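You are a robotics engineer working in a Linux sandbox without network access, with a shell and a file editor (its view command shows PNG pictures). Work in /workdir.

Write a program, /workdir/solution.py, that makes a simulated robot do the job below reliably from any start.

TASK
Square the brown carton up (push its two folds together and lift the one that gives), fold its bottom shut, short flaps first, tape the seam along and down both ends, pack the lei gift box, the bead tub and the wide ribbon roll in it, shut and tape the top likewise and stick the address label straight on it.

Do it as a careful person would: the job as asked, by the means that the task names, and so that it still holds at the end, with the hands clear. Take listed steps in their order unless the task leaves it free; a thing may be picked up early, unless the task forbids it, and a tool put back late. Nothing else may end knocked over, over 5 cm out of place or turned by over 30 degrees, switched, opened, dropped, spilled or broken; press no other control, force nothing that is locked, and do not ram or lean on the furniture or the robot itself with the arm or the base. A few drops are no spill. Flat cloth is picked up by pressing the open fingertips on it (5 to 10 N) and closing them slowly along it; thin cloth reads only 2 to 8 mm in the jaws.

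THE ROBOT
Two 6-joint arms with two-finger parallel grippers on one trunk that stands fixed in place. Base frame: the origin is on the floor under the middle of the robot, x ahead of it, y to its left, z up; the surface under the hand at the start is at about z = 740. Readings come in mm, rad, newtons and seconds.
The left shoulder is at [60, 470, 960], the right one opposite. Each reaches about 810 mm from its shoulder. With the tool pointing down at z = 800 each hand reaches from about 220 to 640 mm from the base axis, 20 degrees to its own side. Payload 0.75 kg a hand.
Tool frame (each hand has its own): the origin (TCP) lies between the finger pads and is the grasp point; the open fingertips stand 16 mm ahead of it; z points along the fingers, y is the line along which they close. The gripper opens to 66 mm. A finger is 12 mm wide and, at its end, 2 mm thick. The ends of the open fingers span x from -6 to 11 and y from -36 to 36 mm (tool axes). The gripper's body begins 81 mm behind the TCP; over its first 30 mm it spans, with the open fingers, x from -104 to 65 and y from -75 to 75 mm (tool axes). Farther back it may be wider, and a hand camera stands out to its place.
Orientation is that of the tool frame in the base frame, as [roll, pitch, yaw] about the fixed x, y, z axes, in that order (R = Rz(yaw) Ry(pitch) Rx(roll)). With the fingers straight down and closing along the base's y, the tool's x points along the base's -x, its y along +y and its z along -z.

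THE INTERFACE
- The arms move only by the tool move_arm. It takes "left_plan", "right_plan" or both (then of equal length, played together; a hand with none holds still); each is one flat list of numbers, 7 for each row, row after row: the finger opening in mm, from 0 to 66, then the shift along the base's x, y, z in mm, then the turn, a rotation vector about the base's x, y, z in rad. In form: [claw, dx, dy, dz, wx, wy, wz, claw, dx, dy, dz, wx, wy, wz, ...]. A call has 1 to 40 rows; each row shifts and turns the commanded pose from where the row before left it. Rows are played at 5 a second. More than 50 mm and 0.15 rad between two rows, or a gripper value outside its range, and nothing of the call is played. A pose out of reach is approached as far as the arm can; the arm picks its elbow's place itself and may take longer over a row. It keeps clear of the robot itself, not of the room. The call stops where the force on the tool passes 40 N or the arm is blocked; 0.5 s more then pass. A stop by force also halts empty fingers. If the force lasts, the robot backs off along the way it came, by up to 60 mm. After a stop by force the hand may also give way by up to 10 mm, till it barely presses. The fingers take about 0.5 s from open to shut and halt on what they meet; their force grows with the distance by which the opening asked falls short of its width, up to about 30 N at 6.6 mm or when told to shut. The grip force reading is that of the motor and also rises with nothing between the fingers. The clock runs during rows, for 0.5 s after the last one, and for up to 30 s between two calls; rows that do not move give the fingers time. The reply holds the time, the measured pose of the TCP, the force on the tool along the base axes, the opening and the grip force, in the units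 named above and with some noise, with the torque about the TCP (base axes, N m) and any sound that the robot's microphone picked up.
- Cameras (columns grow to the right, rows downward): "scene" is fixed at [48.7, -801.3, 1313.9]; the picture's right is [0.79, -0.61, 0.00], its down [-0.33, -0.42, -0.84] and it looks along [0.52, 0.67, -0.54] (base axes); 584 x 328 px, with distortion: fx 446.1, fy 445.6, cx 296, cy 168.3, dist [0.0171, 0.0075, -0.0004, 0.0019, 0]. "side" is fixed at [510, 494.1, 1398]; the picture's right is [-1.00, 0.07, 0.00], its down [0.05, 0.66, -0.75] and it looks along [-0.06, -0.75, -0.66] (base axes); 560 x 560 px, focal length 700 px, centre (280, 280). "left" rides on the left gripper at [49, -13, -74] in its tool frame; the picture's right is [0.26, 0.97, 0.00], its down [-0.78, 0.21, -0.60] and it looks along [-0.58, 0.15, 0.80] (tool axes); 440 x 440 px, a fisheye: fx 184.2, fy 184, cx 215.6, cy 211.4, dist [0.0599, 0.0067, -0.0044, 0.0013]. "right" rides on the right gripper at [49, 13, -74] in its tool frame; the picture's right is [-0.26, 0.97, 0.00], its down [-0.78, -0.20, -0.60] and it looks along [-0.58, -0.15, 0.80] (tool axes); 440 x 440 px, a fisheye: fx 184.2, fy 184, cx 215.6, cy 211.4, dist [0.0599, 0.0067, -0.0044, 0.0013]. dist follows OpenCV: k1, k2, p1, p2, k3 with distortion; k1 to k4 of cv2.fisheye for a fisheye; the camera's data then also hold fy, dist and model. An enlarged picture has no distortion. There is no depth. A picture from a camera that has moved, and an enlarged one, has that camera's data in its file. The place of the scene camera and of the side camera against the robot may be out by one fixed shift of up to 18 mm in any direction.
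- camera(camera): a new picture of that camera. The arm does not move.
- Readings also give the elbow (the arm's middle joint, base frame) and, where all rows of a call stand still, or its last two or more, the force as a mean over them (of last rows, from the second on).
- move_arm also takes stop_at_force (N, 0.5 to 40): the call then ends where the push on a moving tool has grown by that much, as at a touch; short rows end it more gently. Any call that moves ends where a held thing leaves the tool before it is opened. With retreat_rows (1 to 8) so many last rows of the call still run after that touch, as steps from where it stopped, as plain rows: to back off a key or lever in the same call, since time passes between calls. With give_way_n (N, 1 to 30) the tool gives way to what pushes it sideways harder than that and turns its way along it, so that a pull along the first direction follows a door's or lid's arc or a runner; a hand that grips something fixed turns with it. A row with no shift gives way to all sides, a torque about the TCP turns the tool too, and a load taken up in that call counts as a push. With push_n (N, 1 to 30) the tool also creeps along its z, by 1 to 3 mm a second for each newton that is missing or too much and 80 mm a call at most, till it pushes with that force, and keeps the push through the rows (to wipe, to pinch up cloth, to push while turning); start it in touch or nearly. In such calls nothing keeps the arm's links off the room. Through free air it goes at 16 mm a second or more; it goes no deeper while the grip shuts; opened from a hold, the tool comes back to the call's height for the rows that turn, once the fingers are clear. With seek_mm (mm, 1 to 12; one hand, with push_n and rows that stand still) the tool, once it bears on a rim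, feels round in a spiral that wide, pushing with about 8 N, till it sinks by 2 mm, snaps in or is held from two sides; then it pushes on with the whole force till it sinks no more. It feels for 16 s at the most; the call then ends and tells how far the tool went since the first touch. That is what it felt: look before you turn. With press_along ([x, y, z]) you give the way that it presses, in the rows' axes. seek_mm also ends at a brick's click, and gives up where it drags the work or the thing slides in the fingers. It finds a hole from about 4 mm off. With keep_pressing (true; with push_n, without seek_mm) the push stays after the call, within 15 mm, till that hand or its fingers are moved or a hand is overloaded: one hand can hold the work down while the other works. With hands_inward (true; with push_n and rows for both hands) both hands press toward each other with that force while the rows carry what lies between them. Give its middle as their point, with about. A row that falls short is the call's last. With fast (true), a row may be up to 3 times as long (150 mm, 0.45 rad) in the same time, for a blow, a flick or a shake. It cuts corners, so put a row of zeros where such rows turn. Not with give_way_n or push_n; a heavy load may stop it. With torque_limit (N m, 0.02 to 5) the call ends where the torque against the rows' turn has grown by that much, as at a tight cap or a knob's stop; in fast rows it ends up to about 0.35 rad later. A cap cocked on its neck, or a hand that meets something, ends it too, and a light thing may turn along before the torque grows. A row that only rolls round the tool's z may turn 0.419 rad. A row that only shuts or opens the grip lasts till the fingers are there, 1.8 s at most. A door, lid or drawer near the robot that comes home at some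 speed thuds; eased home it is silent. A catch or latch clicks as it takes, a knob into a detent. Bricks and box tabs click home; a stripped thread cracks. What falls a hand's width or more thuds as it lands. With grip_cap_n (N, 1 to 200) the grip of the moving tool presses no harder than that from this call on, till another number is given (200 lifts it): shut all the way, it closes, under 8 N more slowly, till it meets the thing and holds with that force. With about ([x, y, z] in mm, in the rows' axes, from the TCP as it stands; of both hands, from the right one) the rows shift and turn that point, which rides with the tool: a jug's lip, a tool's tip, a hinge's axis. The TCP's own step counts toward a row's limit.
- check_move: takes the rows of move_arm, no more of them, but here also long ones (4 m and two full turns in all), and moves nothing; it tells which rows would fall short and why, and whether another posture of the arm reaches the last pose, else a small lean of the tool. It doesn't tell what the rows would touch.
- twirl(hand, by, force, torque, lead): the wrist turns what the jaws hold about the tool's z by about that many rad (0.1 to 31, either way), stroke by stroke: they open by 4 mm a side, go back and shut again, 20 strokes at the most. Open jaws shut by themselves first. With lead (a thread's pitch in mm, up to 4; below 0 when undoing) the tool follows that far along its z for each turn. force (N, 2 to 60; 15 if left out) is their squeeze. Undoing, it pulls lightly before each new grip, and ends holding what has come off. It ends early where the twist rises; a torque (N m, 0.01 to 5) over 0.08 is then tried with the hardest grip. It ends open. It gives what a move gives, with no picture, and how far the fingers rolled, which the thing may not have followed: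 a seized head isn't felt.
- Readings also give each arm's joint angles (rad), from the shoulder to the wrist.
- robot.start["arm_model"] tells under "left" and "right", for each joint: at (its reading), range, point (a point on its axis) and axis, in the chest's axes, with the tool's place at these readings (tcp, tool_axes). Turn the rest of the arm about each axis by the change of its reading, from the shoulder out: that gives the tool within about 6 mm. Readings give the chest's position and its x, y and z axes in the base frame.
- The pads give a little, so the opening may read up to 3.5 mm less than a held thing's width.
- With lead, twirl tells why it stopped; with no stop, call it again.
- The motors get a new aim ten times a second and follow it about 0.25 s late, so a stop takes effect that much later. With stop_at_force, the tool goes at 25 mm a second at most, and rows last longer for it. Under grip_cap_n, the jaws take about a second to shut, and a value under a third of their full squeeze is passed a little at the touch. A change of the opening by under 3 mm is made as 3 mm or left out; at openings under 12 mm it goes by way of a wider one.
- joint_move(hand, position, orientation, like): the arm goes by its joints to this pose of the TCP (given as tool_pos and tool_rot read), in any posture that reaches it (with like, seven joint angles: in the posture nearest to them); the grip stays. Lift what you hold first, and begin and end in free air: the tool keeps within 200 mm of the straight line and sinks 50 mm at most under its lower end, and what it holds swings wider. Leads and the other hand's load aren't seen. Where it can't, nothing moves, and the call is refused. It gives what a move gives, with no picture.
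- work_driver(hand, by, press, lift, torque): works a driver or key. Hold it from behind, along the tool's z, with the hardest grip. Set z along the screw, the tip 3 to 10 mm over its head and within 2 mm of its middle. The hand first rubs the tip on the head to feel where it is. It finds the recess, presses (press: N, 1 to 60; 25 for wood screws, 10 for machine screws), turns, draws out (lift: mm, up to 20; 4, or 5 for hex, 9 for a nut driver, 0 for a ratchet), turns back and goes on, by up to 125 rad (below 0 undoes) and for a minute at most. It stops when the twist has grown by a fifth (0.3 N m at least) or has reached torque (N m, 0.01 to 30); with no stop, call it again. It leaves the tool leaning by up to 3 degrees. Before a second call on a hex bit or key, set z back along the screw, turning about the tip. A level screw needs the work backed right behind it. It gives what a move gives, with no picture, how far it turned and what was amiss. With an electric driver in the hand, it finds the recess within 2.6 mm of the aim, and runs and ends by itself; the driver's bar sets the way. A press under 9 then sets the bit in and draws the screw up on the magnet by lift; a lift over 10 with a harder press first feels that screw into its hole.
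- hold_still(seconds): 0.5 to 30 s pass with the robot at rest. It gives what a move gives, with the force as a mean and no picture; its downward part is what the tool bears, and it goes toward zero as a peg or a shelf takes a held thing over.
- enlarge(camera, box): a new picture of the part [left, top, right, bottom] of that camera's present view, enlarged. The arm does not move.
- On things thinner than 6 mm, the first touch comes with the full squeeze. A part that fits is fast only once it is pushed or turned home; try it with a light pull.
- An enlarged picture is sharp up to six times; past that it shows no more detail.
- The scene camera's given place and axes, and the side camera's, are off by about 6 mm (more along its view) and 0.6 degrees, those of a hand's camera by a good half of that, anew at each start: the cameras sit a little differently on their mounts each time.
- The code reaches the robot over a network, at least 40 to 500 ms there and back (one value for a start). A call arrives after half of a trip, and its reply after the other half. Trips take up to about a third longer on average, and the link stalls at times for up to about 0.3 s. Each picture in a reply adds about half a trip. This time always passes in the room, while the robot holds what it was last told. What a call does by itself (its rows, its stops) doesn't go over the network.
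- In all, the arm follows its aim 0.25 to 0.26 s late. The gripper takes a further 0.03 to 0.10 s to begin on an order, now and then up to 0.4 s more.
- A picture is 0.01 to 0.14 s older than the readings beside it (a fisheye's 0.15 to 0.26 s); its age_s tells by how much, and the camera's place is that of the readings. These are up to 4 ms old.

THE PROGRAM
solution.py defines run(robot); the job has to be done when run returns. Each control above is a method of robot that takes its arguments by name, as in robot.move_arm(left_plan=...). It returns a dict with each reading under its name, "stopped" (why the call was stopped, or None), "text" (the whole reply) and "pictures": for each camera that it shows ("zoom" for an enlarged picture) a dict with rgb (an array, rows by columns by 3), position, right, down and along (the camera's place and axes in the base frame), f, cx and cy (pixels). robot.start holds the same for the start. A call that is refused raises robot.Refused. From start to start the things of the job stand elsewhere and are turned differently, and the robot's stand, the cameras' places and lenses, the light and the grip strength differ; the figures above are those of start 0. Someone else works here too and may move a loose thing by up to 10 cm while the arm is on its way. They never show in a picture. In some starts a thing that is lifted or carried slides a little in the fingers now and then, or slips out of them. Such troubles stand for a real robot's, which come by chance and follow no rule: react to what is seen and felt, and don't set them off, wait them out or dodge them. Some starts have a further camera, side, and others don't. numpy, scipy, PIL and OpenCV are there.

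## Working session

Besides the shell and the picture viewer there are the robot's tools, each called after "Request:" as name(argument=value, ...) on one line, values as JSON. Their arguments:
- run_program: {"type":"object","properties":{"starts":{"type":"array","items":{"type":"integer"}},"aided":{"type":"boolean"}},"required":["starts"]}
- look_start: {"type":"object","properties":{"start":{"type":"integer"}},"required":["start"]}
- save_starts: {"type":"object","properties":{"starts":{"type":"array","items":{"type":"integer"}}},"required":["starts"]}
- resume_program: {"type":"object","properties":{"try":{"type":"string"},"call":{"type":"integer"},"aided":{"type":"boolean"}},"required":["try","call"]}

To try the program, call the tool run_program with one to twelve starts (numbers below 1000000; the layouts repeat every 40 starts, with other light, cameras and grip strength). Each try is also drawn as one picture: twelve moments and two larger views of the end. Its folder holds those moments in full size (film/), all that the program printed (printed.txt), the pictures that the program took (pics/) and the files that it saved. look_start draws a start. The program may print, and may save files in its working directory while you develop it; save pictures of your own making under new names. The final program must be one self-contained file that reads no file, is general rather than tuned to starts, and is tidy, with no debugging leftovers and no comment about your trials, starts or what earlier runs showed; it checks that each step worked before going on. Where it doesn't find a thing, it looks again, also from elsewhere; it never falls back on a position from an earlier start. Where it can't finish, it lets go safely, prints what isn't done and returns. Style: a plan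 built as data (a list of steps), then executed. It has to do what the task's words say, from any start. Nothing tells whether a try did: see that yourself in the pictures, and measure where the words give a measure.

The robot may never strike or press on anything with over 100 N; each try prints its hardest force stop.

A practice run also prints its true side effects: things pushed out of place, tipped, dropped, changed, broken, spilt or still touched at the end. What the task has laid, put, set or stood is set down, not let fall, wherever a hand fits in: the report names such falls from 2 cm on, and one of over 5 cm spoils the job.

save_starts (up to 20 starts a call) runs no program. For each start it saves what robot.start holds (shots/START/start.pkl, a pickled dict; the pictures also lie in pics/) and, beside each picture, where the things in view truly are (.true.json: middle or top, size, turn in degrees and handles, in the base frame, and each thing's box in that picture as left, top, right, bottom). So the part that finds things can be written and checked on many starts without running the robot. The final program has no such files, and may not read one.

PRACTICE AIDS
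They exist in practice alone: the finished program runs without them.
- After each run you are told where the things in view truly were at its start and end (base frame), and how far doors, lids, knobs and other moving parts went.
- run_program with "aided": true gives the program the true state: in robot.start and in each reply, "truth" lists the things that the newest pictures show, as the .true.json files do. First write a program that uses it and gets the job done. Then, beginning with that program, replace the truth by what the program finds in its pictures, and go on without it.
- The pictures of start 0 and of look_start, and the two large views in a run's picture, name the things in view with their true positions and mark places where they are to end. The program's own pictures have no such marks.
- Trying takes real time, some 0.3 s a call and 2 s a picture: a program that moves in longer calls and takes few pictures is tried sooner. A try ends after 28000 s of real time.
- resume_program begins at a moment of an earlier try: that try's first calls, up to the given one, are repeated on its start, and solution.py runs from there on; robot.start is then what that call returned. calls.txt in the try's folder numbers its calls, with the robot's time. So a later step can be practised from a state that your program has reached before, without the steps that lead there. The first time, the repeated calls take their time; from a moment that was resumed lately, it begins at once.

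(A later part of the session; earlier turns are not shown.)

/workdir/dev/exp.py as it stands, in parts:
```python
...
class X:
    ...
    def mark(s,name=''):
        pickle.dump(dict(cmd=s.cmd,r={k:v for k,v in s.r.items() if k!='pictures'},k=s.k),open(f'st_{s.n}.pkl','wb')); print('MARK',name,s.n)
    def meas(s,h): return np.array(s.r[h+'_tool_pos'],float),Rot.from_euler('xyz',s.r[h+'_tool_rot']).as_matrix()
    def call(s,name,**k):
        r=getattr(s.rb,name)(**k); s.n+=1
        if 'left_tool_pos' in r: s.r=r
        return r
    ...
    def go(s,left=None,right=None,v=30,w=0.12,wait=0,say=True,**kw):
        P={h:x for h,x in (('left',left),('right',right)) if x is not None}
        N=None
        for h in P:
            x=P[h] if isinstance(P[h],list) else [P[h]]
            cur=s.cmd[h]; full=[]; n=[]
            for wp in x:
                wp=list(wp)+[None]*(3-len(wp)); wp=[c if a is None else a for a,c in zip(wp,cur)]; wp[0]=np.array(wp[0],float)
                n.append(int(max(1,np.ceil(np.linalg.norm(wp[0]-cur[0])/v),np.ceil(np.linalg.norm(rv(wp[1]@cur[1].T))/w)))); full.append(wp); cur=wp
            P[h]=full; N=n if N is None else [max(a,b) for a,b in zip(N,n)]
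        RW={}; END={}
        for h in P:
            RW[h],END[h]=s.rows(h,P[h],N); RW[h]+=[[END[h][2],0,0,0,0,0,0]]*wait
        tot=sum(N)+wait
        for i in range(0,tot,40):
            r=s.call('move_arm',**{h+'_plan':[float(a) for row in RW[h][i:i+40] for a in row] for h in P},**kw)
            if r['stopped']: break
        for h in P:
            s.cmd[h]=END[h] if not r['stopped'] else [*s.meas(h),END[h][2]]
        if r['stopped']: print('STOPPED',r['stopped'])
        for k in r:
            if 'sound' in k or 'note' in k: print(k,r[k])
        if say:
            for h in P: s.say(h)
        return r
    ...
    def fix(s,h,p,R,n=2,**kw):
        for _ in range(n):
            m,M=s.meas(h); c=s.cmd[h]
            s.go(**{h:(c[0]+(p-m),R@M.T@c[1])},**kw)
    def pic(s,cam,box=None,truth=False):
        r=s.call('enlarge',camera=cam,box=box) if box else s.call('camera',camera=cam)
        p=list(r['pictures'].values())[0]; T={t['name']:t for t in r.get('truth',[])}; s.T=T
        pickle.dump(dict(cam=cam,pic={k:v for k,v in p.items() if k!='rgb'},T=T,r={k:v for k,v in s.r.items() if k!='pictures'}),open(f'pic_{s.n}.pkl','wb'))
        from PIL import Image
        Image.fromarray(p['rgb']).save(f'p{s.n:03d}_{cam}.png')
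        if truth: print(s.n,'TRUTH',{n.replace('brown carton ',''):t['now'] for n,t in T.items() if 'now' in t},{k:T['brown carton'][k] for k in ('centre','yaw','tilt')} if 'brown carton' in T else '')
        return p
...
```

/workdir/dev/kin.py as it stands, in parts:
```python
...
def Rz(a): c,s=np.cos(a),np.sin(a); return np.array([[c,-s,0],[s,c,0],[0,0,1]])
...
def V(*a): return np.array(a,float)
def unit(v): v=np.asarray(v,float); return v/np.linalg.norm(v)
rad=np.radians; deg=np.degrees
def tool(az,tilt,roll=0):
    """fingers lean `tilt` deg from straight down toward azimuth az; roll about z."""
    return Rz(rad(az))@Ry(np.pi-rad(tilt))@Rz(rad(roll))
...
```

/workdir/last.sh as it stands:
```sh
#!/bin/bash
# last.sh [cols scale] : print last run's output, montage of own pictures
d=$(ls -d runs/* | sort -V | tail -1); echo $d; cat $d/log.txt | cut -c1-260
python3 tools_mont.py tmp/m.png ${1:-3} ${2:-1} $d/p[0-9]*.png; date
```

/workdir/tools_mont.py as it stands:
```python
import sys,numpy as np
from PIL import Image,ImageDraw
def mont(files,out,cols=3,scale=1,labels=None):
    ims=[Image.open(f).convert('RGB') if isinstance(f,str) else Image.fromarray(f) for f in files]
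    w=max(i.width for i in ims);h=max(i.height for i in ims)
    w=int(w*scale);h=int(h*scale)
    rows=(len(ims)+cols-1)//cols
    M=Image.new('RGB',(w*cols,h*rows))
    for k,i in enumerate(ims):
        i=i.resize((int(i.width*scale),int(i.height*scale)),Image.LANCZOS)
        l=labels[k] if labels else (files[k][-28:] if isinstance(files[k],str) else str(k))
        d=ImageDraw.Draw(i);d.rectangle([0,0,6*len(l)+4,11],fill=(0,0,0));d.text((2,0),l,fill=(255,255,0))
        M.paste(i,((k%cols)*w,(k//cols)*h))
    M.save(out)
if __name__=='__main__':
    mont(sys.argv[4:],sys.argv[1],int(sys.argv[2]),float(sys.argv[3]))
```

View /workdir/tmp/m.png

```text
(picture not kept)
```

```bash
cd /workdir
cat >> dev/exp.py <<'E'
import builtins
def print(*a):
    with open('log.txt','a') as f: builtins.print(*a,file=f)
def tip(p,R,back=0): return np.array(p,float)-R[:,2]*(16-back)
E
sed -i 's#cat $d/printed.txt#cat $d/log.txt#' last.sh
cat > solution.py <<'E'
import sys; sys.path.insert(0,'/workdir/dev')
from exp import *
def run(robot):
    x=X(robot)
    RL=tool(-90,45,0); RR=tool(90,35,90)
    x.go(left=(tip(V(451,5,850),RL),RL,0),right=(tip(V(451,-388,850),RR),RR,0))
    x.go(left=(tip(V(451,5,750),RL),RL,0),right=(tip(V(451,-388,745),RR),RR,0),v=15)
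    x.go(left=(tip(V(451,-3,741),RL),RL,0),right=(tip(V(451,-385,737),RR),RR,0),v=5)
    x.go(right=(tip(V(451,-370,738),RR),RR,0),v=3)
    x.pic('side',truth=True)
    def arc(a,r=146): return (tip(V(451,-227-r*np.cos(rad(a))+4,738+r*np.sin(rad(a))),RR),)
    x.go(right=[arc(a) for a in range(2,31,2)]); x.pic('side',truth=True)
    x.go(right=[arc(a,146-(a-30)/4) for a in range(32,91,3)]); x.pic('side',truth=True); x.pic('scene',truth=True); x.mark()
    x.go(right=[arc(a,130) for a in range(90,60,-3)]); x.pic('side',truth=True)
    x.go(right=[arc(a,130) for a in range(60,106,3)]); x.pic('side',truth=True)
    x.go(right=[arc(a,130) for a in range(105,60,-3)]); x.pic('side',truth=True)
    x.call('hold_still',seconds=10); x.pic('side',truth=True)
    x.mark()
E
```

```text
(no output)
```

Request:
run_program(starts=[37], aided=true)

```text
start 37: the program ran to its end; ended at 44 s after 18 calls; force stops 4, the hardest at 42 N; side effects: none; picture: runs/007_start37/film.png
truly, at the start (base frame, mm): brown carton middle [450.0, -117.0, 742.0], turned -90.0 degrees; lei gift box middle [335.0, 249.0, 763.0], turned 91.0 degrees; brown carton inside top [406.0, -117.0, 818.0], turned -90.0 degrees; bead tub middle [410.0, 205.0, 767.0], turned 89.0 degrees; wide ribbon roll middle [411.0, 287.0, 764.0], turned 79.0 degrees; address label middle [535.0, 173.0, 815.0], turned -70.0 degrees; brown carton left bottom flap middle [365.0, -82.0, 748.0], turned to 0.0 degrees (shut 90.0, open 0.0); brown carton front bottom flap middle [361.0, -117.0, 742.0], turned to 0.0 degrees (shut 90.0, open 0.0); brown carton left wall middle [450.0, -81.0, 748.0], turned to 2.0 degrees (shut 90.0, open 0.0); order tray middle [375.0, 248.0, 746.0],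 turned 89.0 degrees; brown carton back bottom flap middle [362.0, -267.0, 751.0], turned to 0.0 degrees (shut 90.0, open 0.0); brown carton left top flap middle [535.0, -81.0, 748.0], turned to 0.0 degrees (shut 90.0, open 0.0); label feeder middle [559.0, 182.0, 777.0], turned -70.0 degrees; brown carton front top flap middle [539.0, -116.0, 742.0], turned to 0.0 degrees (shut 90.0, open 0.0); brown carton back wall middle [451.0, -266.0, 751.0], turned to 178.0 degrees (shut 90.0, open 0.0); brown carton right bottom flap middle [366.0, -302.0, 744.0], turned to -0.0 degrees (shut 90.0, open 0.0)
truly, at the end (base frame, mm): brown carton middle [450.0, -117.0, 742.0], turned -90.0 degrees; lei gift box middle [335.0, 249.0, 763.0], turned 91.0 degrees; brown carton inside top [406.0, -117.0, 818.0], turned -90.0 degrees; bead tub middle [410.0, 205.0, 767.0], turned 89.0 degrees; wide ribbon roll middle [411.0, 287.0, 764.0], turned 79.0 degrees; address label middle [535.0, 173.0, 815.0], turned -70.0 degrees; brown carton left wall middle [450.0, -81.0, 748.0], turned to 2.0 degrees (shut 90.0, open 0.0); brown carton back wall middle [451.0, -266.0, 751.0], turned to 178.0 degrees (shut 90.0, open 0.0); brown carton right wall middle [451.0, -302.0, 744.0], turned to 2.0 degrees (shut 90.0, open 0.0); brown carton left top flap middle [535.0, -81.0, 748.0], turned to 0.0 degrees (shut 90.0, open 0.0); brown carton left bottom flap middle [365.0, -82.0, 748.0], turned to 0.0 degrees (shut 90.0, open 0.0); brown carton right top flap middle [536.0, -301.0, 744.0], turned to -0.0 degrees (shut 90.0, open 0.0); brown carton back top flap middle [540.0, -266.0, 751.0], turned to 0.0 degrees (shut 90.0, open 0.0); brown carton right bottom flap middle [366.0, -302.0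, 744.0], turned to -0.0 degrees (shut 90.0, open 0.0); brown carton back bottom flap middle [362.0, -267.0, 751.0], turned to 0.0 degrees (shut 90.0, open 0.0); brown carton front top flap middle [539.0, -116.0, 742.0], turned to 0.0 degrees (shut 90.0, open 0.0)
truly, parts that move: brown carton left bottom flap turns from 90 (shut) to 0 (open) degrees: 0 at the start, 0 to 0 on the way, 0 at the end; brown carton front bottom flap turns from 90 (shut) to 0 (open) degrees: 0 at the start, 0 to 0 on the way, 0 at the end; brown carton left wall turns from 90 (shut) to 0 (open) degrees: 2 at the start, 2 to 2 on the way, 2 at the end; brown carton back bottom flap turns from 90 (shut) to 0 (open) degrees: 0 at the start, 0 to 0 on the way, 0 at the end; brown carton left top flap turns from 90 (shut) to 0 (open) degrees: 0 at the start, 0 to 0 on the way, 0 at the end; brown carton front top flap turns from 90 (shut) to 0 (open) degrees: 0 at the start, 0 to 0 on the way, 0 at the end; brown carton back wall turns from 90 (shut) to 0 (open) degrees: 178 at the start, 178 to 178 on the way, 178 at the end; brown carton right bottom flap turns from 90 (shut) to 0 (open) degrees: -0 at the start, -0 to -0 on the way, -0 at the end
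```

```bash
cd /workdir; ./last.sh 4 0.7
```

```text
runs/007_start37
1 t4 l p[447.5  18.3 860.3] e[-3.5  2.  -1. ] er[ 0.   1.2 -0.7] F[-4.   1.9  1. ] w0.0 g24.6
1 t4 r p[ 446.6 -396.8  867.2] e[-4.4  0.4  4.1] er[ 0.7  0.3 -0.6] F[-4.   0.5  0.2] w0.0 g25.6
STOPPED stopped in row 7 (right hand): the force on the tool passed its limit at 40 N (the readings are from after the stop); the commanded pose is now the measured one
2 t6 l p[445.   19.3 760.4] e[0. 0. 0.] er[0. 0. 0.] F[ 0.1 -0.3 -0.3] w0.0 g24.9
2 t6 r p[ 458.3 -390.   793.6] e[0. 0. 0.] er[0. 0. 0.] F[-0.5  0.3  1.1] w0.0 g0.0
STOPPED stopped in row 9 (right hand): the force on the tool passed its limit at 41 N (the readings are from after the stop); the commanded pose is now the measured one
3 t8 l p[450.8  12.5 760.5] e[0. 0. 0.] er[0. 0. 0.] F[ 1.2 -2.4 -1.8] w0.0 g25.3
3 t8 r p[ 462.6 -389.3  785.3] e[0. 0. 0.] er[0. 0. 0.] F[1.  0.6 1.8] w0.0 g0.0
STOPPED stopped in row 13 (right hand): the force on the tool passed its limit at 40 N (the readings are from after the stop); the commanded pose is now the measured one
4 t12 r p[ 465.6 -383.9  782.8] e[0. 0. 0.] er[0. 0. 0.] F[-1.2  1.6  2.6] w0.0 g0.0
5 TRUTH {'right wall': 2.0, 'left wall': 2.0, 'right top flap': -0.0, 'left top flap': 0.0, 'back wall': 178.0, 'left bottom flap': 0.0, 'right bottom flap': -0.0, 'back top flap': 0.0, 'front top flap': 0.0} {'centre': [450.0, -117.0, 742.0], 'yaw': -90.0, 't
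STOPPED stopped in row 4 (right hand): the force on the tool passed its limit at 42 N (the readings are from after the stop); the commanded pose is now the measured one
6 t14 r p[ 467.1 -381.2  782.3] e[0. 0. 0.] er[0. 0. 0.] F[-1.5  1.1  1.9] w0.0 g0.1
7 TRUTH {'right wall': 2.0, 'left wall': 2.0, 'right top flap': -0.0, 'left top flap': 0.0, 'back wall': 178.0, 'left bottom flap': 0.0, 'back top flap': 0.0, 'right bottom flap': -0.0, 'front top flap': 0.0} {'centre': [450.0, -117.0, 742.0], 'yaw': -90.0, 't
8 t19 r p[ 450.6 -238.5  881. ] e[-0.4 -4.  -1.3] er[-0.3  0.2 -0. ] F[-3.  -1.   0.5] w0.0 g0.0
9 TRUTH {'left wall': 2.0, 'left top flap': 0.0, 'back wall': 178.0, 'left bottom flap': 0.0, 'right wall': 2.0, 'front top flap': 0.0, 'back top flap': 0.0, 'back bottom flap': 0.0, 'front bottom flap': 0.0, 'right top flap': -0.0} {'centre': [450.0, -117.0, 
10 TRUTH {'left wall': 2.0, 'left top flap': 0.0, 'back wall': 178.0, 'left bottom flap': 0.0, 'right wall': 2.0, 'front top flap': 0.0, 'back top flap': 0.0, 'back bottom flap': 0.0, 'front bottom flap': 0.0, 'right top flap': -0.0} {'centre': [450.0, -117.0,
MARK  10
11 t23 r p[ 453.9 -291.9  868.3] e[ 2.9 -0.7  1.4] er[-0.3 -0.5 -0.2] F[1.  0.5 0.3] w0.0 g0.1
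12 TRUTH {'left wall': 2.0, 'left top flap': 0.0, 'back wall': 178.0, 'right wall': 2.0, 'left bottom flap': 0.0, 'back top flap': 0.0, 'right top flap': -0.0, 'front top flap': 0.0, 'right bottom flap': -0.0, 'back bottom flap': 0.0} {'centre': [450.0, -117.0
13 t28 r p[ 451.4 -202.9  875.9] e[ 0.4 -4.4 -0.8] er[-0.3  0.3 -0.1] F[-2.9 -1.9  0.7] w0.0 g0.1
14 TRUTH {'left wall': 2.0, 'left top flap': 0.0, 'left bottom flap': 0.0, 'back wall': 178.0, 'front top flap': 0.0, 'back top flap': 0.0, 'right wall': 2.0, 'front bottom flap': 0.0, 'back bottom flap': 0.0, 'right top flap': -0.0} {'centre': [450.0, -117.0,
15 t32 r p[ 453.2 -292.7  863.7] e[ 2.2 -1.5 -3.2] er[-0.4  0.2 -0.2] F[ 2.2  1.3 -1.8] w0.0 g0.0
16 TRUTH {'left wall': 2.0, 'back wall': 178.0, 'right wall': 2.0, 'left top flap': 0.0, 'left bottom flap': 0.0, 'right top flap': -0.0, 'back top flap': 0.0, 'right bottom flap': -0.0, 'back bottom flap': 0.0, 'front top flap': 0.0} {'centre': [450.0, -117.0
18 TRUTH {'left wall': 2.0, 'back wall': 178.0, 'right wall': 2.0, 'left top flap': 0.0, 'left bottom flap': 0.0, 'right top flap': -0.0, 'back top flap': 0.0, 'right bottom flap': -0.0, 'back bottom flap': 0.0, 'front top flap': 0.0} {'centre': [450.0, -117.0
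MARK  18
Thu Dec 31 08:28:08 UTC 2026
```

View /workdir/tmp/m.png

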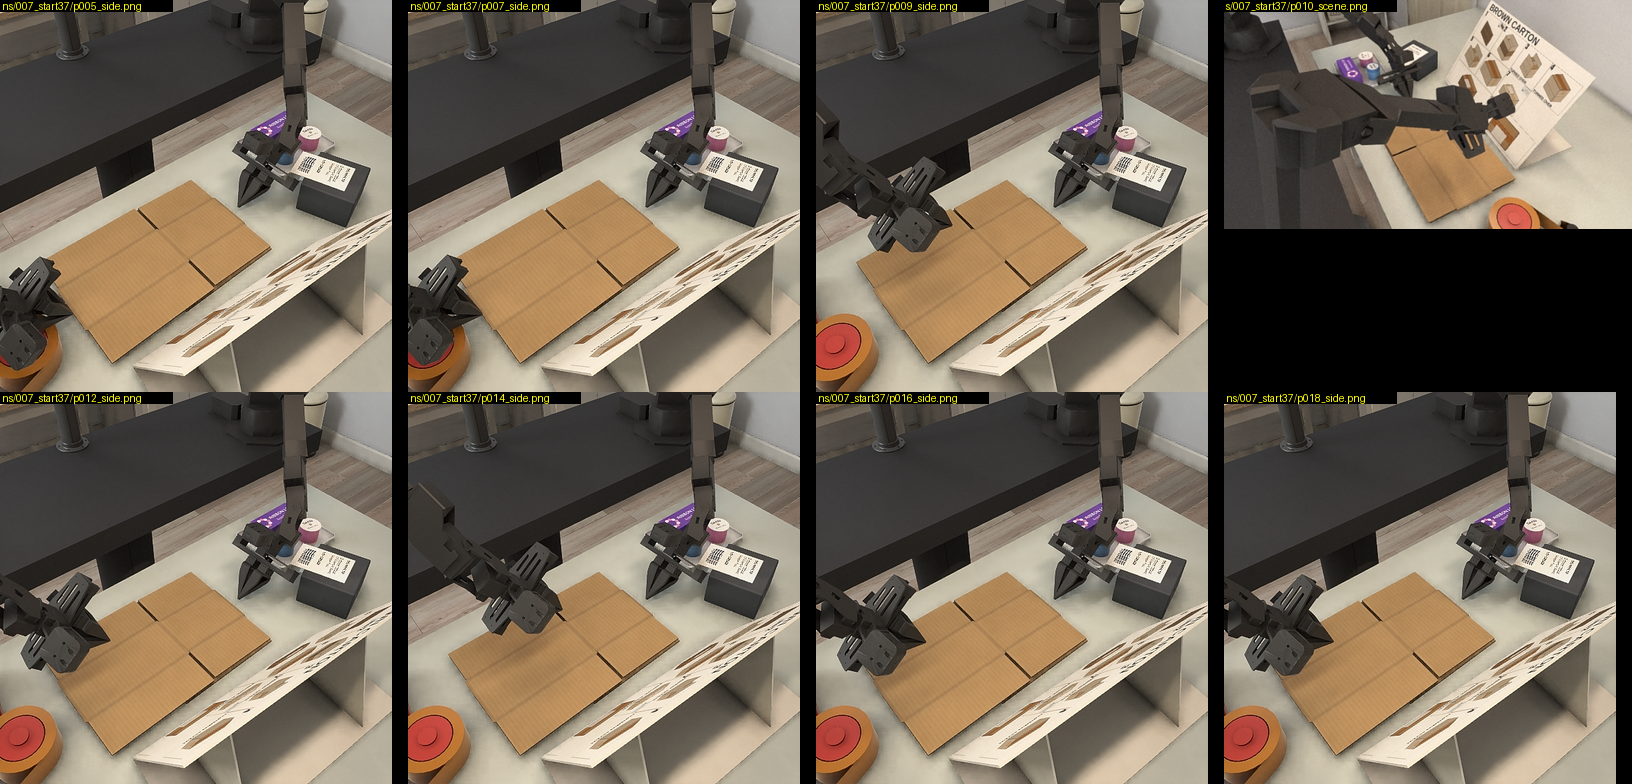

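```bash
cd /workdir; python3 - <<'E'
import re
s=open('dev/exp.py').read()
s=s.replace("""        if truth: print(s.n,'TRUTH',{n.replace('brown carton ',''):t['now'] for n,t in T.items() if 'now' in t},{k:T['brown carton'][k] for k in ('centre','yaw','tilt')} if 'brown carton' in T else '')""",
"""        if truth: print(s.n,'TRUTH',' '.join(sorted(''.join(w[0] for w in n.split()[2:][::-1]).replace('fb','B',1).replace('ft','T',1)+'=%d'%t['now'] for n,t in T.items() if 'now' in t)),*[(n[-6:],T[n]['centre'],T[n]['yaw'],T[n]['tilt']) for n in ('brown carton','red tape gun') if n in T])""")
s=s.replace("if r['stopped']: print('STOPPED',r['stopped'])","if r['stopped']:\n            print('STOPPED',r['stopped'][:110])\n            if 'stop_at_force' not in kw: s.stops=getattr(s,'stops',0)+1\n            if getattr(s,'stops',0)>1: s.pic('side',truth=True); s.pic('scene'); raise RuntimeError('stops')")
open('dev/exp.py','w').write(s)
E
cat > solution.py <<'E'
import sys; sys.path.insert(0,'/workdir/dev')
from exp import *
def run(robot):
    x=X(robot); c=robot.start['pictures']['side']; print(c['position'])
    p=V(430,-130,900); d=unit(p-c['position'])
    x.go(left=(V(300,350,1000),))
    z=V(0.5,0.5,-0.7); z=unit(z-d*(z@d))
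    def shot():
        m,M=x.meas('right'); q=m-M[:,2]*70-c['position']; u=c['cx']+c['f']*(q@c['right'])/(q@c['along']); v=c['cy']+c['f']*(q@c['down'])/(q@c['along']); h=c['f']*150/(q@c['along'])
        x.pic('side',[int(u-h),int(v-h),int(u+h),int(v+h)])
    R=np.column_stack([d,np.cross(z,d),z])
    for Rr,g in ((R,66),(R,0),(R@Rz(-np.pi/2),0)):
        x.go(right=(p+z*50,Rr,g),wait=3); shot()
E
```

```text
(no output)
```

Request:
run_program(starts=[37])

```text
start 37: the program ran to its end; ended at 12 s after 7 calls; force stops 0; side effects: none; picture: runs/008_start37/film.png
truly, at the start (base frame, mm): brown carton middle [450.0, -117.0, 742.0], turned -90.0 degrees; lei gift box middle [335.0, 249.0, 763.0], turned 91.0 degrees; brown carton inside top [406.0, -117.0, 818.0], turned -90.0 degrees; bead tub middle [410.0, 205.0, 767.0], turned 89.0 degrees; wide ribbon roll middle [411.0, 287.0, 764.0], turned 79.0 degrees; address label middle [535.0, 173.0, 815.0], turned -70.0 degrees; brown carton left bottom flap middle [365.0, -82.0, 748.0], turned to 0.0 degrees (shut 90.0, open 0.0); brown carton front bottom flap middle [361.0, -117.0, 742.0], turned to 0.0 degrees (shut 90.0, open 0.0); brown carton left wall middle [450.0, -81.0, 748.0], turned to 2.0 degrees (shut 90.0, open 0.0); order tray middle [375.0, 248.0, 746.0], turned 89.0 degrees; brown carton back bottom flap middle [362.0, -267.0, 751.0], turned to 0.0 degrees (shut 90.0, open 0.0); brown carton left top flap middle [535.0, -81.0, 748.0], turned to 0.0 degrees (shut 90.0, open 0.0); label feeder middle [559.0, 182.0, 777.0], turned -70.0 degrees; brown carton front top flap middle [539.0, -116.0, 742.0], turned to 0.0 degrees (shut 90.0, open 0.0); brown carton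 back wall middle [451.0, -266.0, 751.0], turned to 178.0 degrees (shut 90.0, open 0.0); brown carton right bottom flap middle [366.0, -302.0, 744.0], turned to -0.0 degrees (shut 90.0, open 0.0)
truly, at the end (base frame, mm): brown carton middle [450.0, -117.0, 742.0], turned -90.0 degrees; lei gift box middle [335.0, 249.0, 763.0], turned 91.0 degrees; brown carton inside top [406.0, -117.0, 818.0], turned -90.0 degrees; bead tub middle [410.0, 205.0, 767.0], turned 89.0 degrees; wide ribbon roll middle [411.0, 287.0, 764.0], turned 79.0 degrees; address label middle [535.0, 173.0, 815.0], turned -70.0 degrees; brown carton left wall middle [450.0, -81.0, 748.0], turned to 2.0 degrees (shut 90.0, open 0.0); brown carton left top flap middle [535.0, -81.0, 748.0], turned to 0.0 degrees (shut 90.0, open 0.0); brown carton front top flap middle [539.0, -116.0, 742.0], turned to 0.0 degrees (shut 90.0, open 0.0); brown carton left bottom flap middle [365.0, -82.0, 748.0], turned to 0.0 degrees (shut 90.0, open 0.0); brown carton front bottom flap middle [361.0, -117.0, 742.0], turned to 0.0 degrees (shut 90.0, open 0.0); brown carton back wall middle [451.0, -266.0, 751.0], turned to 178.0 degrees (shut 90.0, open 0.0); brown carton back top flap middle [540.0, -266.0, 751.0], turned to 0.0 degrees (shut 90.0, open 0.0); brown carton back bottom flap middle [362.0, -267.0, 751.0], turned to 0.0 degrees (shut 90.0, open 0.0); brown carton right wall middle [451.0, -302.0, 744.0], turned to 2.0 degrees (shut 90.0, open 0.0); brown carton right top flap middle [536.0, -301.0, 744.0], turned to -0.0 degrees (shut 90.0, open 0.0)
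truly, parts that move: brown carton left bottom flap turns from 90 (shut) to 0 (open) degrees: 0 at the start, 0 to 0 on the way, 0 at the end; brown carton front bottom flap turns from 90 (shut) to 0 (open) degrees: 0 at the start, 0 to 0 on the way, 0 at the end; brown carton left wall turns from 90 (shut) to 0 (open) degrees: 2 at the start, 2 to 2 on the way, 2 at the end; brown carton back bottom flap turns from 90 (shut) to 0 (open) degrees: 0 at the start, 0 to 0 on the way, 0 at the end; brown carton left top flap turns from 90 (shut) to 0 (open) degrees: 0 at the start, 0 to 0 on the way, 0 at the end; brown carton front top flap turns from 90 (shut) to 0 (open) degrees: 0 at the start, 0 to 0 on the way, 0 at the end; brown carton back wall turns from 90 (shut) to 0 (open) degrees: 178 at the start, 178 to 178 on the way, 178 at the end; brown carton right bottom flap turns from 90 (shut) to 0 (open) degrees: -0 at the start, -0 to -0 on the way, -0 at the end
```

```bash
cd /workdir; d=$(ls -d runs/* | sort -V | tail -1); python3 - $d <<'E'
import sys,glob,pickle,numpy as np,cv2
sys.path.insert(0,'dev'); from kin import *
out=[]
for k,f in enumerate(sorted(glob.glob(sys.argv[1]+'/p0*.png'))):
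    n=int(f.split('/p')[-1][:3]); D=pickle.load(open(f'{sys.argv[1]}/pic_{n}.pkl','rb')); c=D['pic']; im=cv2.imread(f)
    p=np.array(D['r']['right_tool_pos']); R=Rot.from_euler('xyz',D['r']['right_tool_rot']).as_matrix()
    ax=R[:,1] if k<2 else R[:,0]; S=2.5
    a,b=np.meshgrid(np.arange(-120,120,1/S),np.arange(-220,40,1/S))
    Q=p+a[...,None]*ax+b[...,None]*R[:,2]-c['position']; z=Q@c['along']
    o=cv2.remap(im,(c['cx']+c['f']*(Q@c['right'])/z).astype('f'),(c['cy']+c['f']*(Q@c['down'])/z).astype('f'),cv2.INTER_CUBIC)
    o=(255*(o/255)**0.6).astype('uint8')
    for t in range(-120,121,20): cv2.line(o,(int((t+120)*S),0),(int((t+120)*S),999),(0,200,0),1); cv2.putText(o,str(t),(int((t+120)*S),12),0,0.35,(0,0,255))
    for t in range(-220,41,20): cv2.line(o,(0,int((t+220)*S)),(999,int((t+220)*S)),(0,200,0),1); cv2.putText(o,str(t),(0,int((t+220)*S)),0,0.35,(0,0,255))
    out.append(o)
cv2.imwrite('tmp/m.png',np.hstack(out))
E
```

```text
(no output)
```

View /workdir/tmp/m.png

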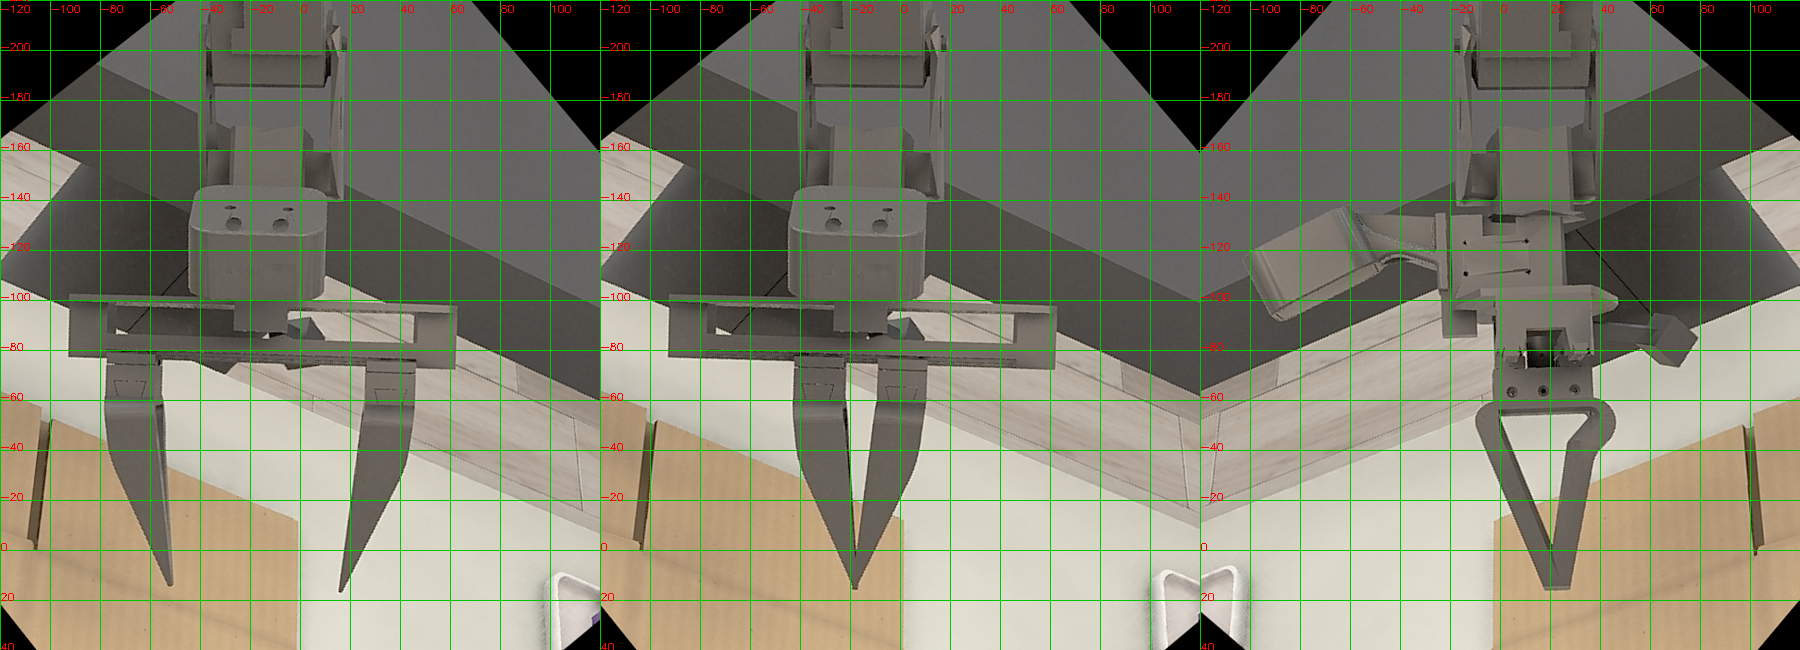

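```bash
cd /workdir
python3 - <<'E'
import pickle,json,cv2,numpy as np
print(pickle.load(open('runs/006_start2/pic_18.pkl','rb'))['T'].get('red tape gun'),pickle.load(open('runs/006_start2/pic_19.pkl','rb'))['T'].get('red tape gun'))
import glob
for s in range(40):
    for f in glob.glob(f'shots/{s}/pics/*.true.json'):
        L=[t for t in json.load(open(f))['things'] if t['name']=='carton leaflet']
        if L: print(s,{k:L[0][k] for k in ('centre','size','yaw','tilt','foot_top_z')}); break
out=[]
for f,c0 in (('runs/005_start1/pics/001_zoom',None),('runs/005_start5/pics/001_zoom',None)):
    c=json.load(open(f+'.json')); c={k:np.array(v) for k,v in c.items()}; im=cv2.imread(f+'.png')
    ray=c['along']+c['right']*(280-c['cx'])/c['f']+c['down']*((280 if not out else 150)-c['cy'])/c['f']; p=c['position']+ray*(792-c['position'][2])/ray[2]
    p=np.round(p/20)*20;p[2]=792
    S=2.2; a,b=np.meshgrid(np.arange(-200,200,1/S),np.arange(-140,140,1/S))
    Q=p+np.stack([a,-b,0*a],-1)-c['position']; z=Q@c['along']
    o=cv2.remap(im,(c['cx']+c['f']*(Q@c['right'])/z).astype('f'),(c['cy']+c['f']*(Q@c['down'])/z).astype('f'),cv2.INTER_CUBIC)
    for t in range(-200,201,20): cv2.line(o,(int((t+200)*S),0),(int((t+200)*S),999),(0,200,0),1); cv2.putText(o,str(t),(int((t+200)*S),12),0,0.35,(0,0,255))
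    for t in range(-140,141,20): cv2.line(o,(0,int((t+140)*S)),(999,int((t+140)*S)),(0,200,0),1); cv2.putText(o,str(-t),(0,int((t+140)*S)),0,0.35,(0,0,255))
    out.append(o); print(p,c['position'])
cv2.imwrite('tmp/m.png',np.hstack(out))
E
```

```text
{'name': 'red tape gun', 'centre': [455.0, -520.0, 769.0], 'size': [307.0, 125.0, 58.0], 'yaw': 0.0, 'tilt': 0, 'foot_top_z': [740.0, 798.0], 'handles': [[361.0, -537.0, 769.0]]} {'name': 'red tape gun', 'centre': [455.0, -520.0, 769.0], 'size': [307.0, 125.0, 58.0], 'yaw': 0.0, 'tilt': 0, 'foot_top_z': [740.0, 798.0], 'handles': [[361.0, -537.0, 769.0]]}
31 {'centre': [730.0, -243.0, 873.0], 'size': [420.0, 193.0, 265.0], 'yaw': -98.0, 'tilt': 0, 'foot_top_z': [740.0, 1005.0]}
[ 440. -540.  792.] [ -177.6 -1040.   2019. ]
[ 520. -480.  792.] [ 775.4  396.5 1481.2]
```

View /workdir/tmp/m.png

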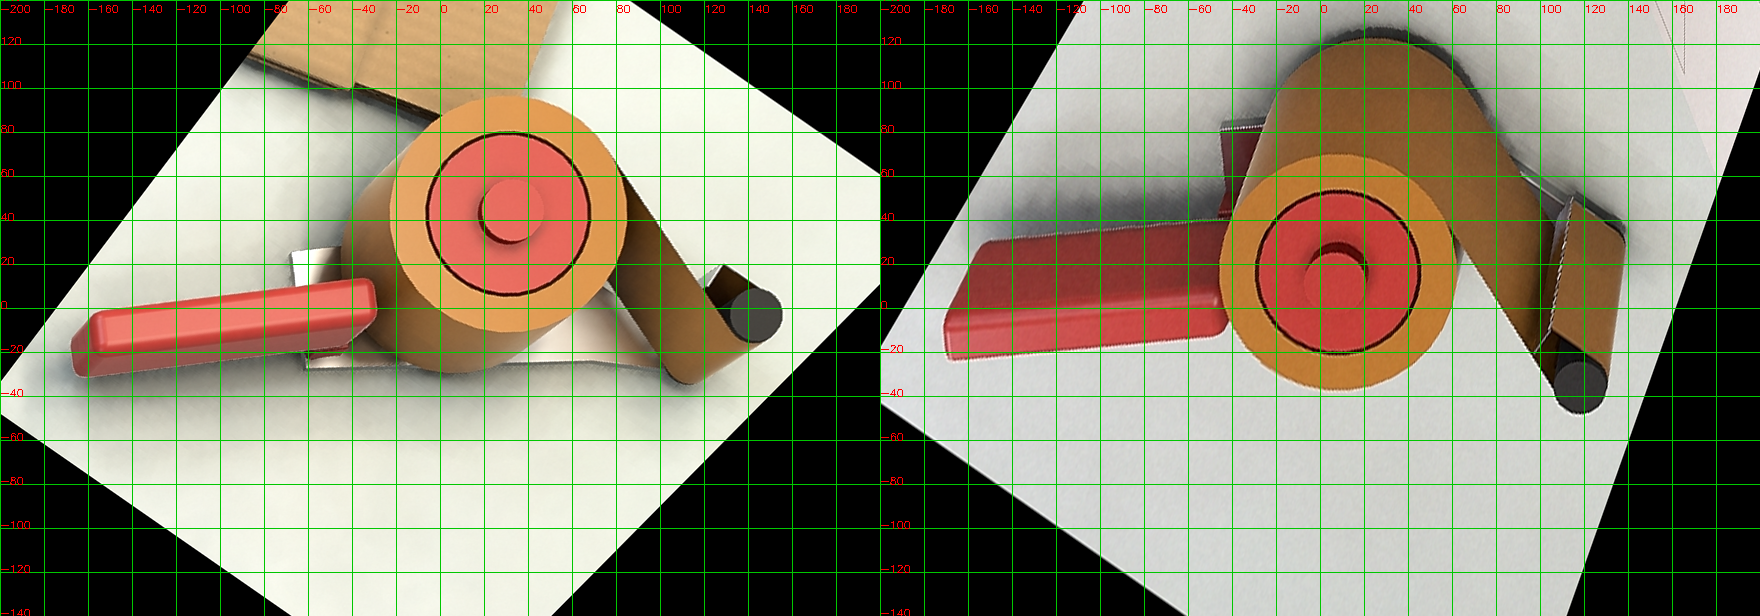

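```bash
cd /workdir
cat > solution.py <<'E'
import sys; sys.path.insert(0,'/workdir/dev')
from exp import *
def run(robot):
    x=X(robot)
    x.go(right=(V(430,-480,930),tool(0,0),66)); x.pic('right',truth=True)
    g=x.T['red tape gun']; G=Rz(rad(g['yaw'])); p=V(*g['centre'])+G@V(-45,-17,2); R=tool(g['yaw'],0)
    x.go(right=(p+V(0,0,50),R,50)); x.fix('right',p+V(0,0,50),R,1); x.go(right=(x.cmd['right'][0]-V(0,0,50),),v=15)
    x.go(right=(None,None,0),wait=3); x.pic('right',truth=True); c=x.cmd['right'][0]
    x.go(right=(c+V(0,0,80),),v=10,wait=4); x.pic('right',truth=True); x.pic('scene',truth=True); print(x.r['right_torque'])
    x.go(right=(c+V(0,-130,80),),v=15,wait=4);  x.pic('right',truth=True)
    x.go(right=(c+V(0,-130,2),),v=10,wait=1); x.go(right=(None,None,50),wait=2); x.go(right=(c+V(0,-130,100),))
    x.mark()
    RL=tool(-90,45,0); RR=tool(90,35,90)
    x.go(left=(tip(V(451,5,850),RL),RL,0),right=(tip(V(451,-388,850),RR),RR,0))
    x.go(left=(tip(V(451,5,750),RL),RL,0),right=(tip(V(451,-388,745),RR),RR,0),v=15)
    x.go(left=(tip(V(451,-3,741),RL),RL,0),right=(tip(V(451,-385,737),RR),RR,0),v=5)
    x.go(right=(tip(V(451,-370,738),RR),RR,0),v=3)
    x.pic('side',truth=True)
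    def arc(a,r=146): return (tip(V(451,-227-r*np.cos(rad(a))+4,738+r*np.sin(rad(a))),RR),)
    x.go(right=[arc(a) for a in range(2,31,2)]); x.pic('side',truth=True)
    x.go(right=[arc(a,146-(a-30)/4) for a in range(32,91,3)]); x.pic('side',truth=True); x.pic('scene',truth=True); x.mark()
    x.go(right=[arc(a,130) for a in range(90,60,-3)]); x.pic('side',truth=True)
    x.go(right=[arc(a,130) for a in range(60,106,3)]); x.pic('side',truth=True)
    x.go(right=[arc(a,130) for a in range(105,60,-3)]); x.pic('side',truth=True)
    x.call('hold_still',seconds=10); x.pic('side',truth=True)
    x.mark()
E
```

```text
(no output)
```

Request:
run_program(starts=[37], aided=true)

```text
start 37: the program ran to its end; ended at 67 s after 33 calls; force stops 0; side effects: none; picture: runs/009_start37/film.png
truly, at the start (base frame, mm): brown carton middle [450.0, -117.0, 742.0], turned -90.0 degrees; lei gift box middle [335.0, 249.0, 763.0], turned 91.0 degrees; brown carton inside top [406.0, -117.0, 818.0], turned -90.0 degrees; bead tub middle [410.0, 205.0, 767.0], turned 89.0 degrees; wide ribbon roll middle [411.0, 287.0, 764.0], turned 79.0 degrees; address label middle [535.0, 173.0, 815.0], turned -70.0 degrees; brown carton left bottom flap middle [365.0, -82.0, 748.0], turned to 0.0 degrees (shut 90.0, open 0.0); brown carton front bottom flap middle [361.0, -117.0, 742.0], turned to 0.0 degrees (shut 90.0, open 0.0); brown carton left wall middle [450.0, -81.0, 748.0], turned to 2.0 degrees (shut 90.0, open 0.0); order tray middle [375.0, 248.0, 746.0], turned 89.0 degrees; brown carton back bottom flap middle [362.0, -267.0, 751.0], turned to 0.0 degrees (shut 90.0, open 0.0); brown carton left top flap middle [535.0, -81.0, 748.0], turned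 to 0.0 degrees (shut 90.0, open 0.0); label feeder middle [559.0, 182.0, 777.0], turned -70.0 degrees; brown carton front top flap middle [539.0, -116.0, 742.0], turned to 0.0 degrees (shut 90.0, open 0.0); brown carton back wall middle [451.0, -266.0, 751.0], turned to 178.0 degrees (shut 90.0, open 0.0); brown carton right bottom flap middle [366.0, -302.0, 744.0], turned to -0.0 degrees (shut 90.0, open 0.0)
truly, at the end (base frame, mm): brown carton middle [450.0, -116.0, 742.0], turned -90.0 degrees; lei gift box middle [335.0, 249.0, 763.0], turned 91.0 degrees; brown carton inside top [406.0, -116.0, 818.0], turned -90.0 degrees; bead tub middle [410.0, 205.0, 767.0], turned 89.0 degrees; wide ribbon roll middle [411.0, 287.0, 764.0], turned 79.0 degrees; address label middle [535.0, 173.0, 815.0], turned -70.0 degrees; brown carton left wall middle [450.0, -81.0, 748.0], turned to 2.0 degrees (shut 90.0, open 0.0); brown carton left top flap middle [535.0, -80.0, 748.0], turned to 0.0 degrees (shut 90.0, open 0.0); brown carton back wall middle [451.0, -266.0, 751.0], turned to 178.0 degrees (shut 90.0, open 0.0); brown carton right wall middle [451.0, -301.0, 744.0], turned to 2.0 degrees (shut 90.0, open 0.0); brown carton left bottom flap middle [365.0, -82.0, 748.0], turned to 0.0 degrees (shut 90.0, open 0.0); brown carton back top flap middle [540.0, -265.0, 751.0], turned to 0.0 degrees (shut 90.0, open 0.0); brown carton right top flap middle [536.0, -301.0, 744.0], turned to -0.0 degrees (shut 90.0, open 0.0); brown carton front top flap middle [539.0, -115.0, 742.0], turned to 0.0 degrees (shut 90.0, open 0.0); brown carton back bottom flap middle [362.0, -267.0, 751.0], turned to 0.0 degrees (shut 90.0, open 0.0); brown carton right bottom flap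 middle [366.0, -302.0, 744.0], turned to -0.0 degrees (shut 90.0, open 0.0)
truly, parts that move: brown carton left bottom flap turns from 90 (shut) to 0 (open) degrees: 0 at the start, 0 to 0 on the way, 0 at the end; brown carton front bottom flap turns from 90 (shut) to 0 (open) degrees: 0 at the start, 0 to 0 on the way, 0 at the end; brown carton left wall turns from 90 (shut) to 0 (open) degrees: 2 at the start, 2 to 2 on the way, 2 at the end; brown carton back bottom flap turns from 90 (shut) to 0 (open) degrees: 0 at the start, 0 to 0 on the way, 0 at the end; brown carton left top flap turns from 90 (shut) to 0 (open) degrees: 0 at the start, 0 to 0 on the way, 0 at the end; brown carton front top flap turns from 90 (shut) to 0 (open) degrees: 0 at the start, 0 to 0 on the way, 0 at the end; brown carton back wall turns from 90 (shut) to 0 (open) degrees: 178 at the start, 178 to 178 on the way, 178 at the end; brown carton right bottom flap turns from 90 (shut) to 0 (open) degrees: -0 at the start, -0 to -0 on the way, -0 at the end
```

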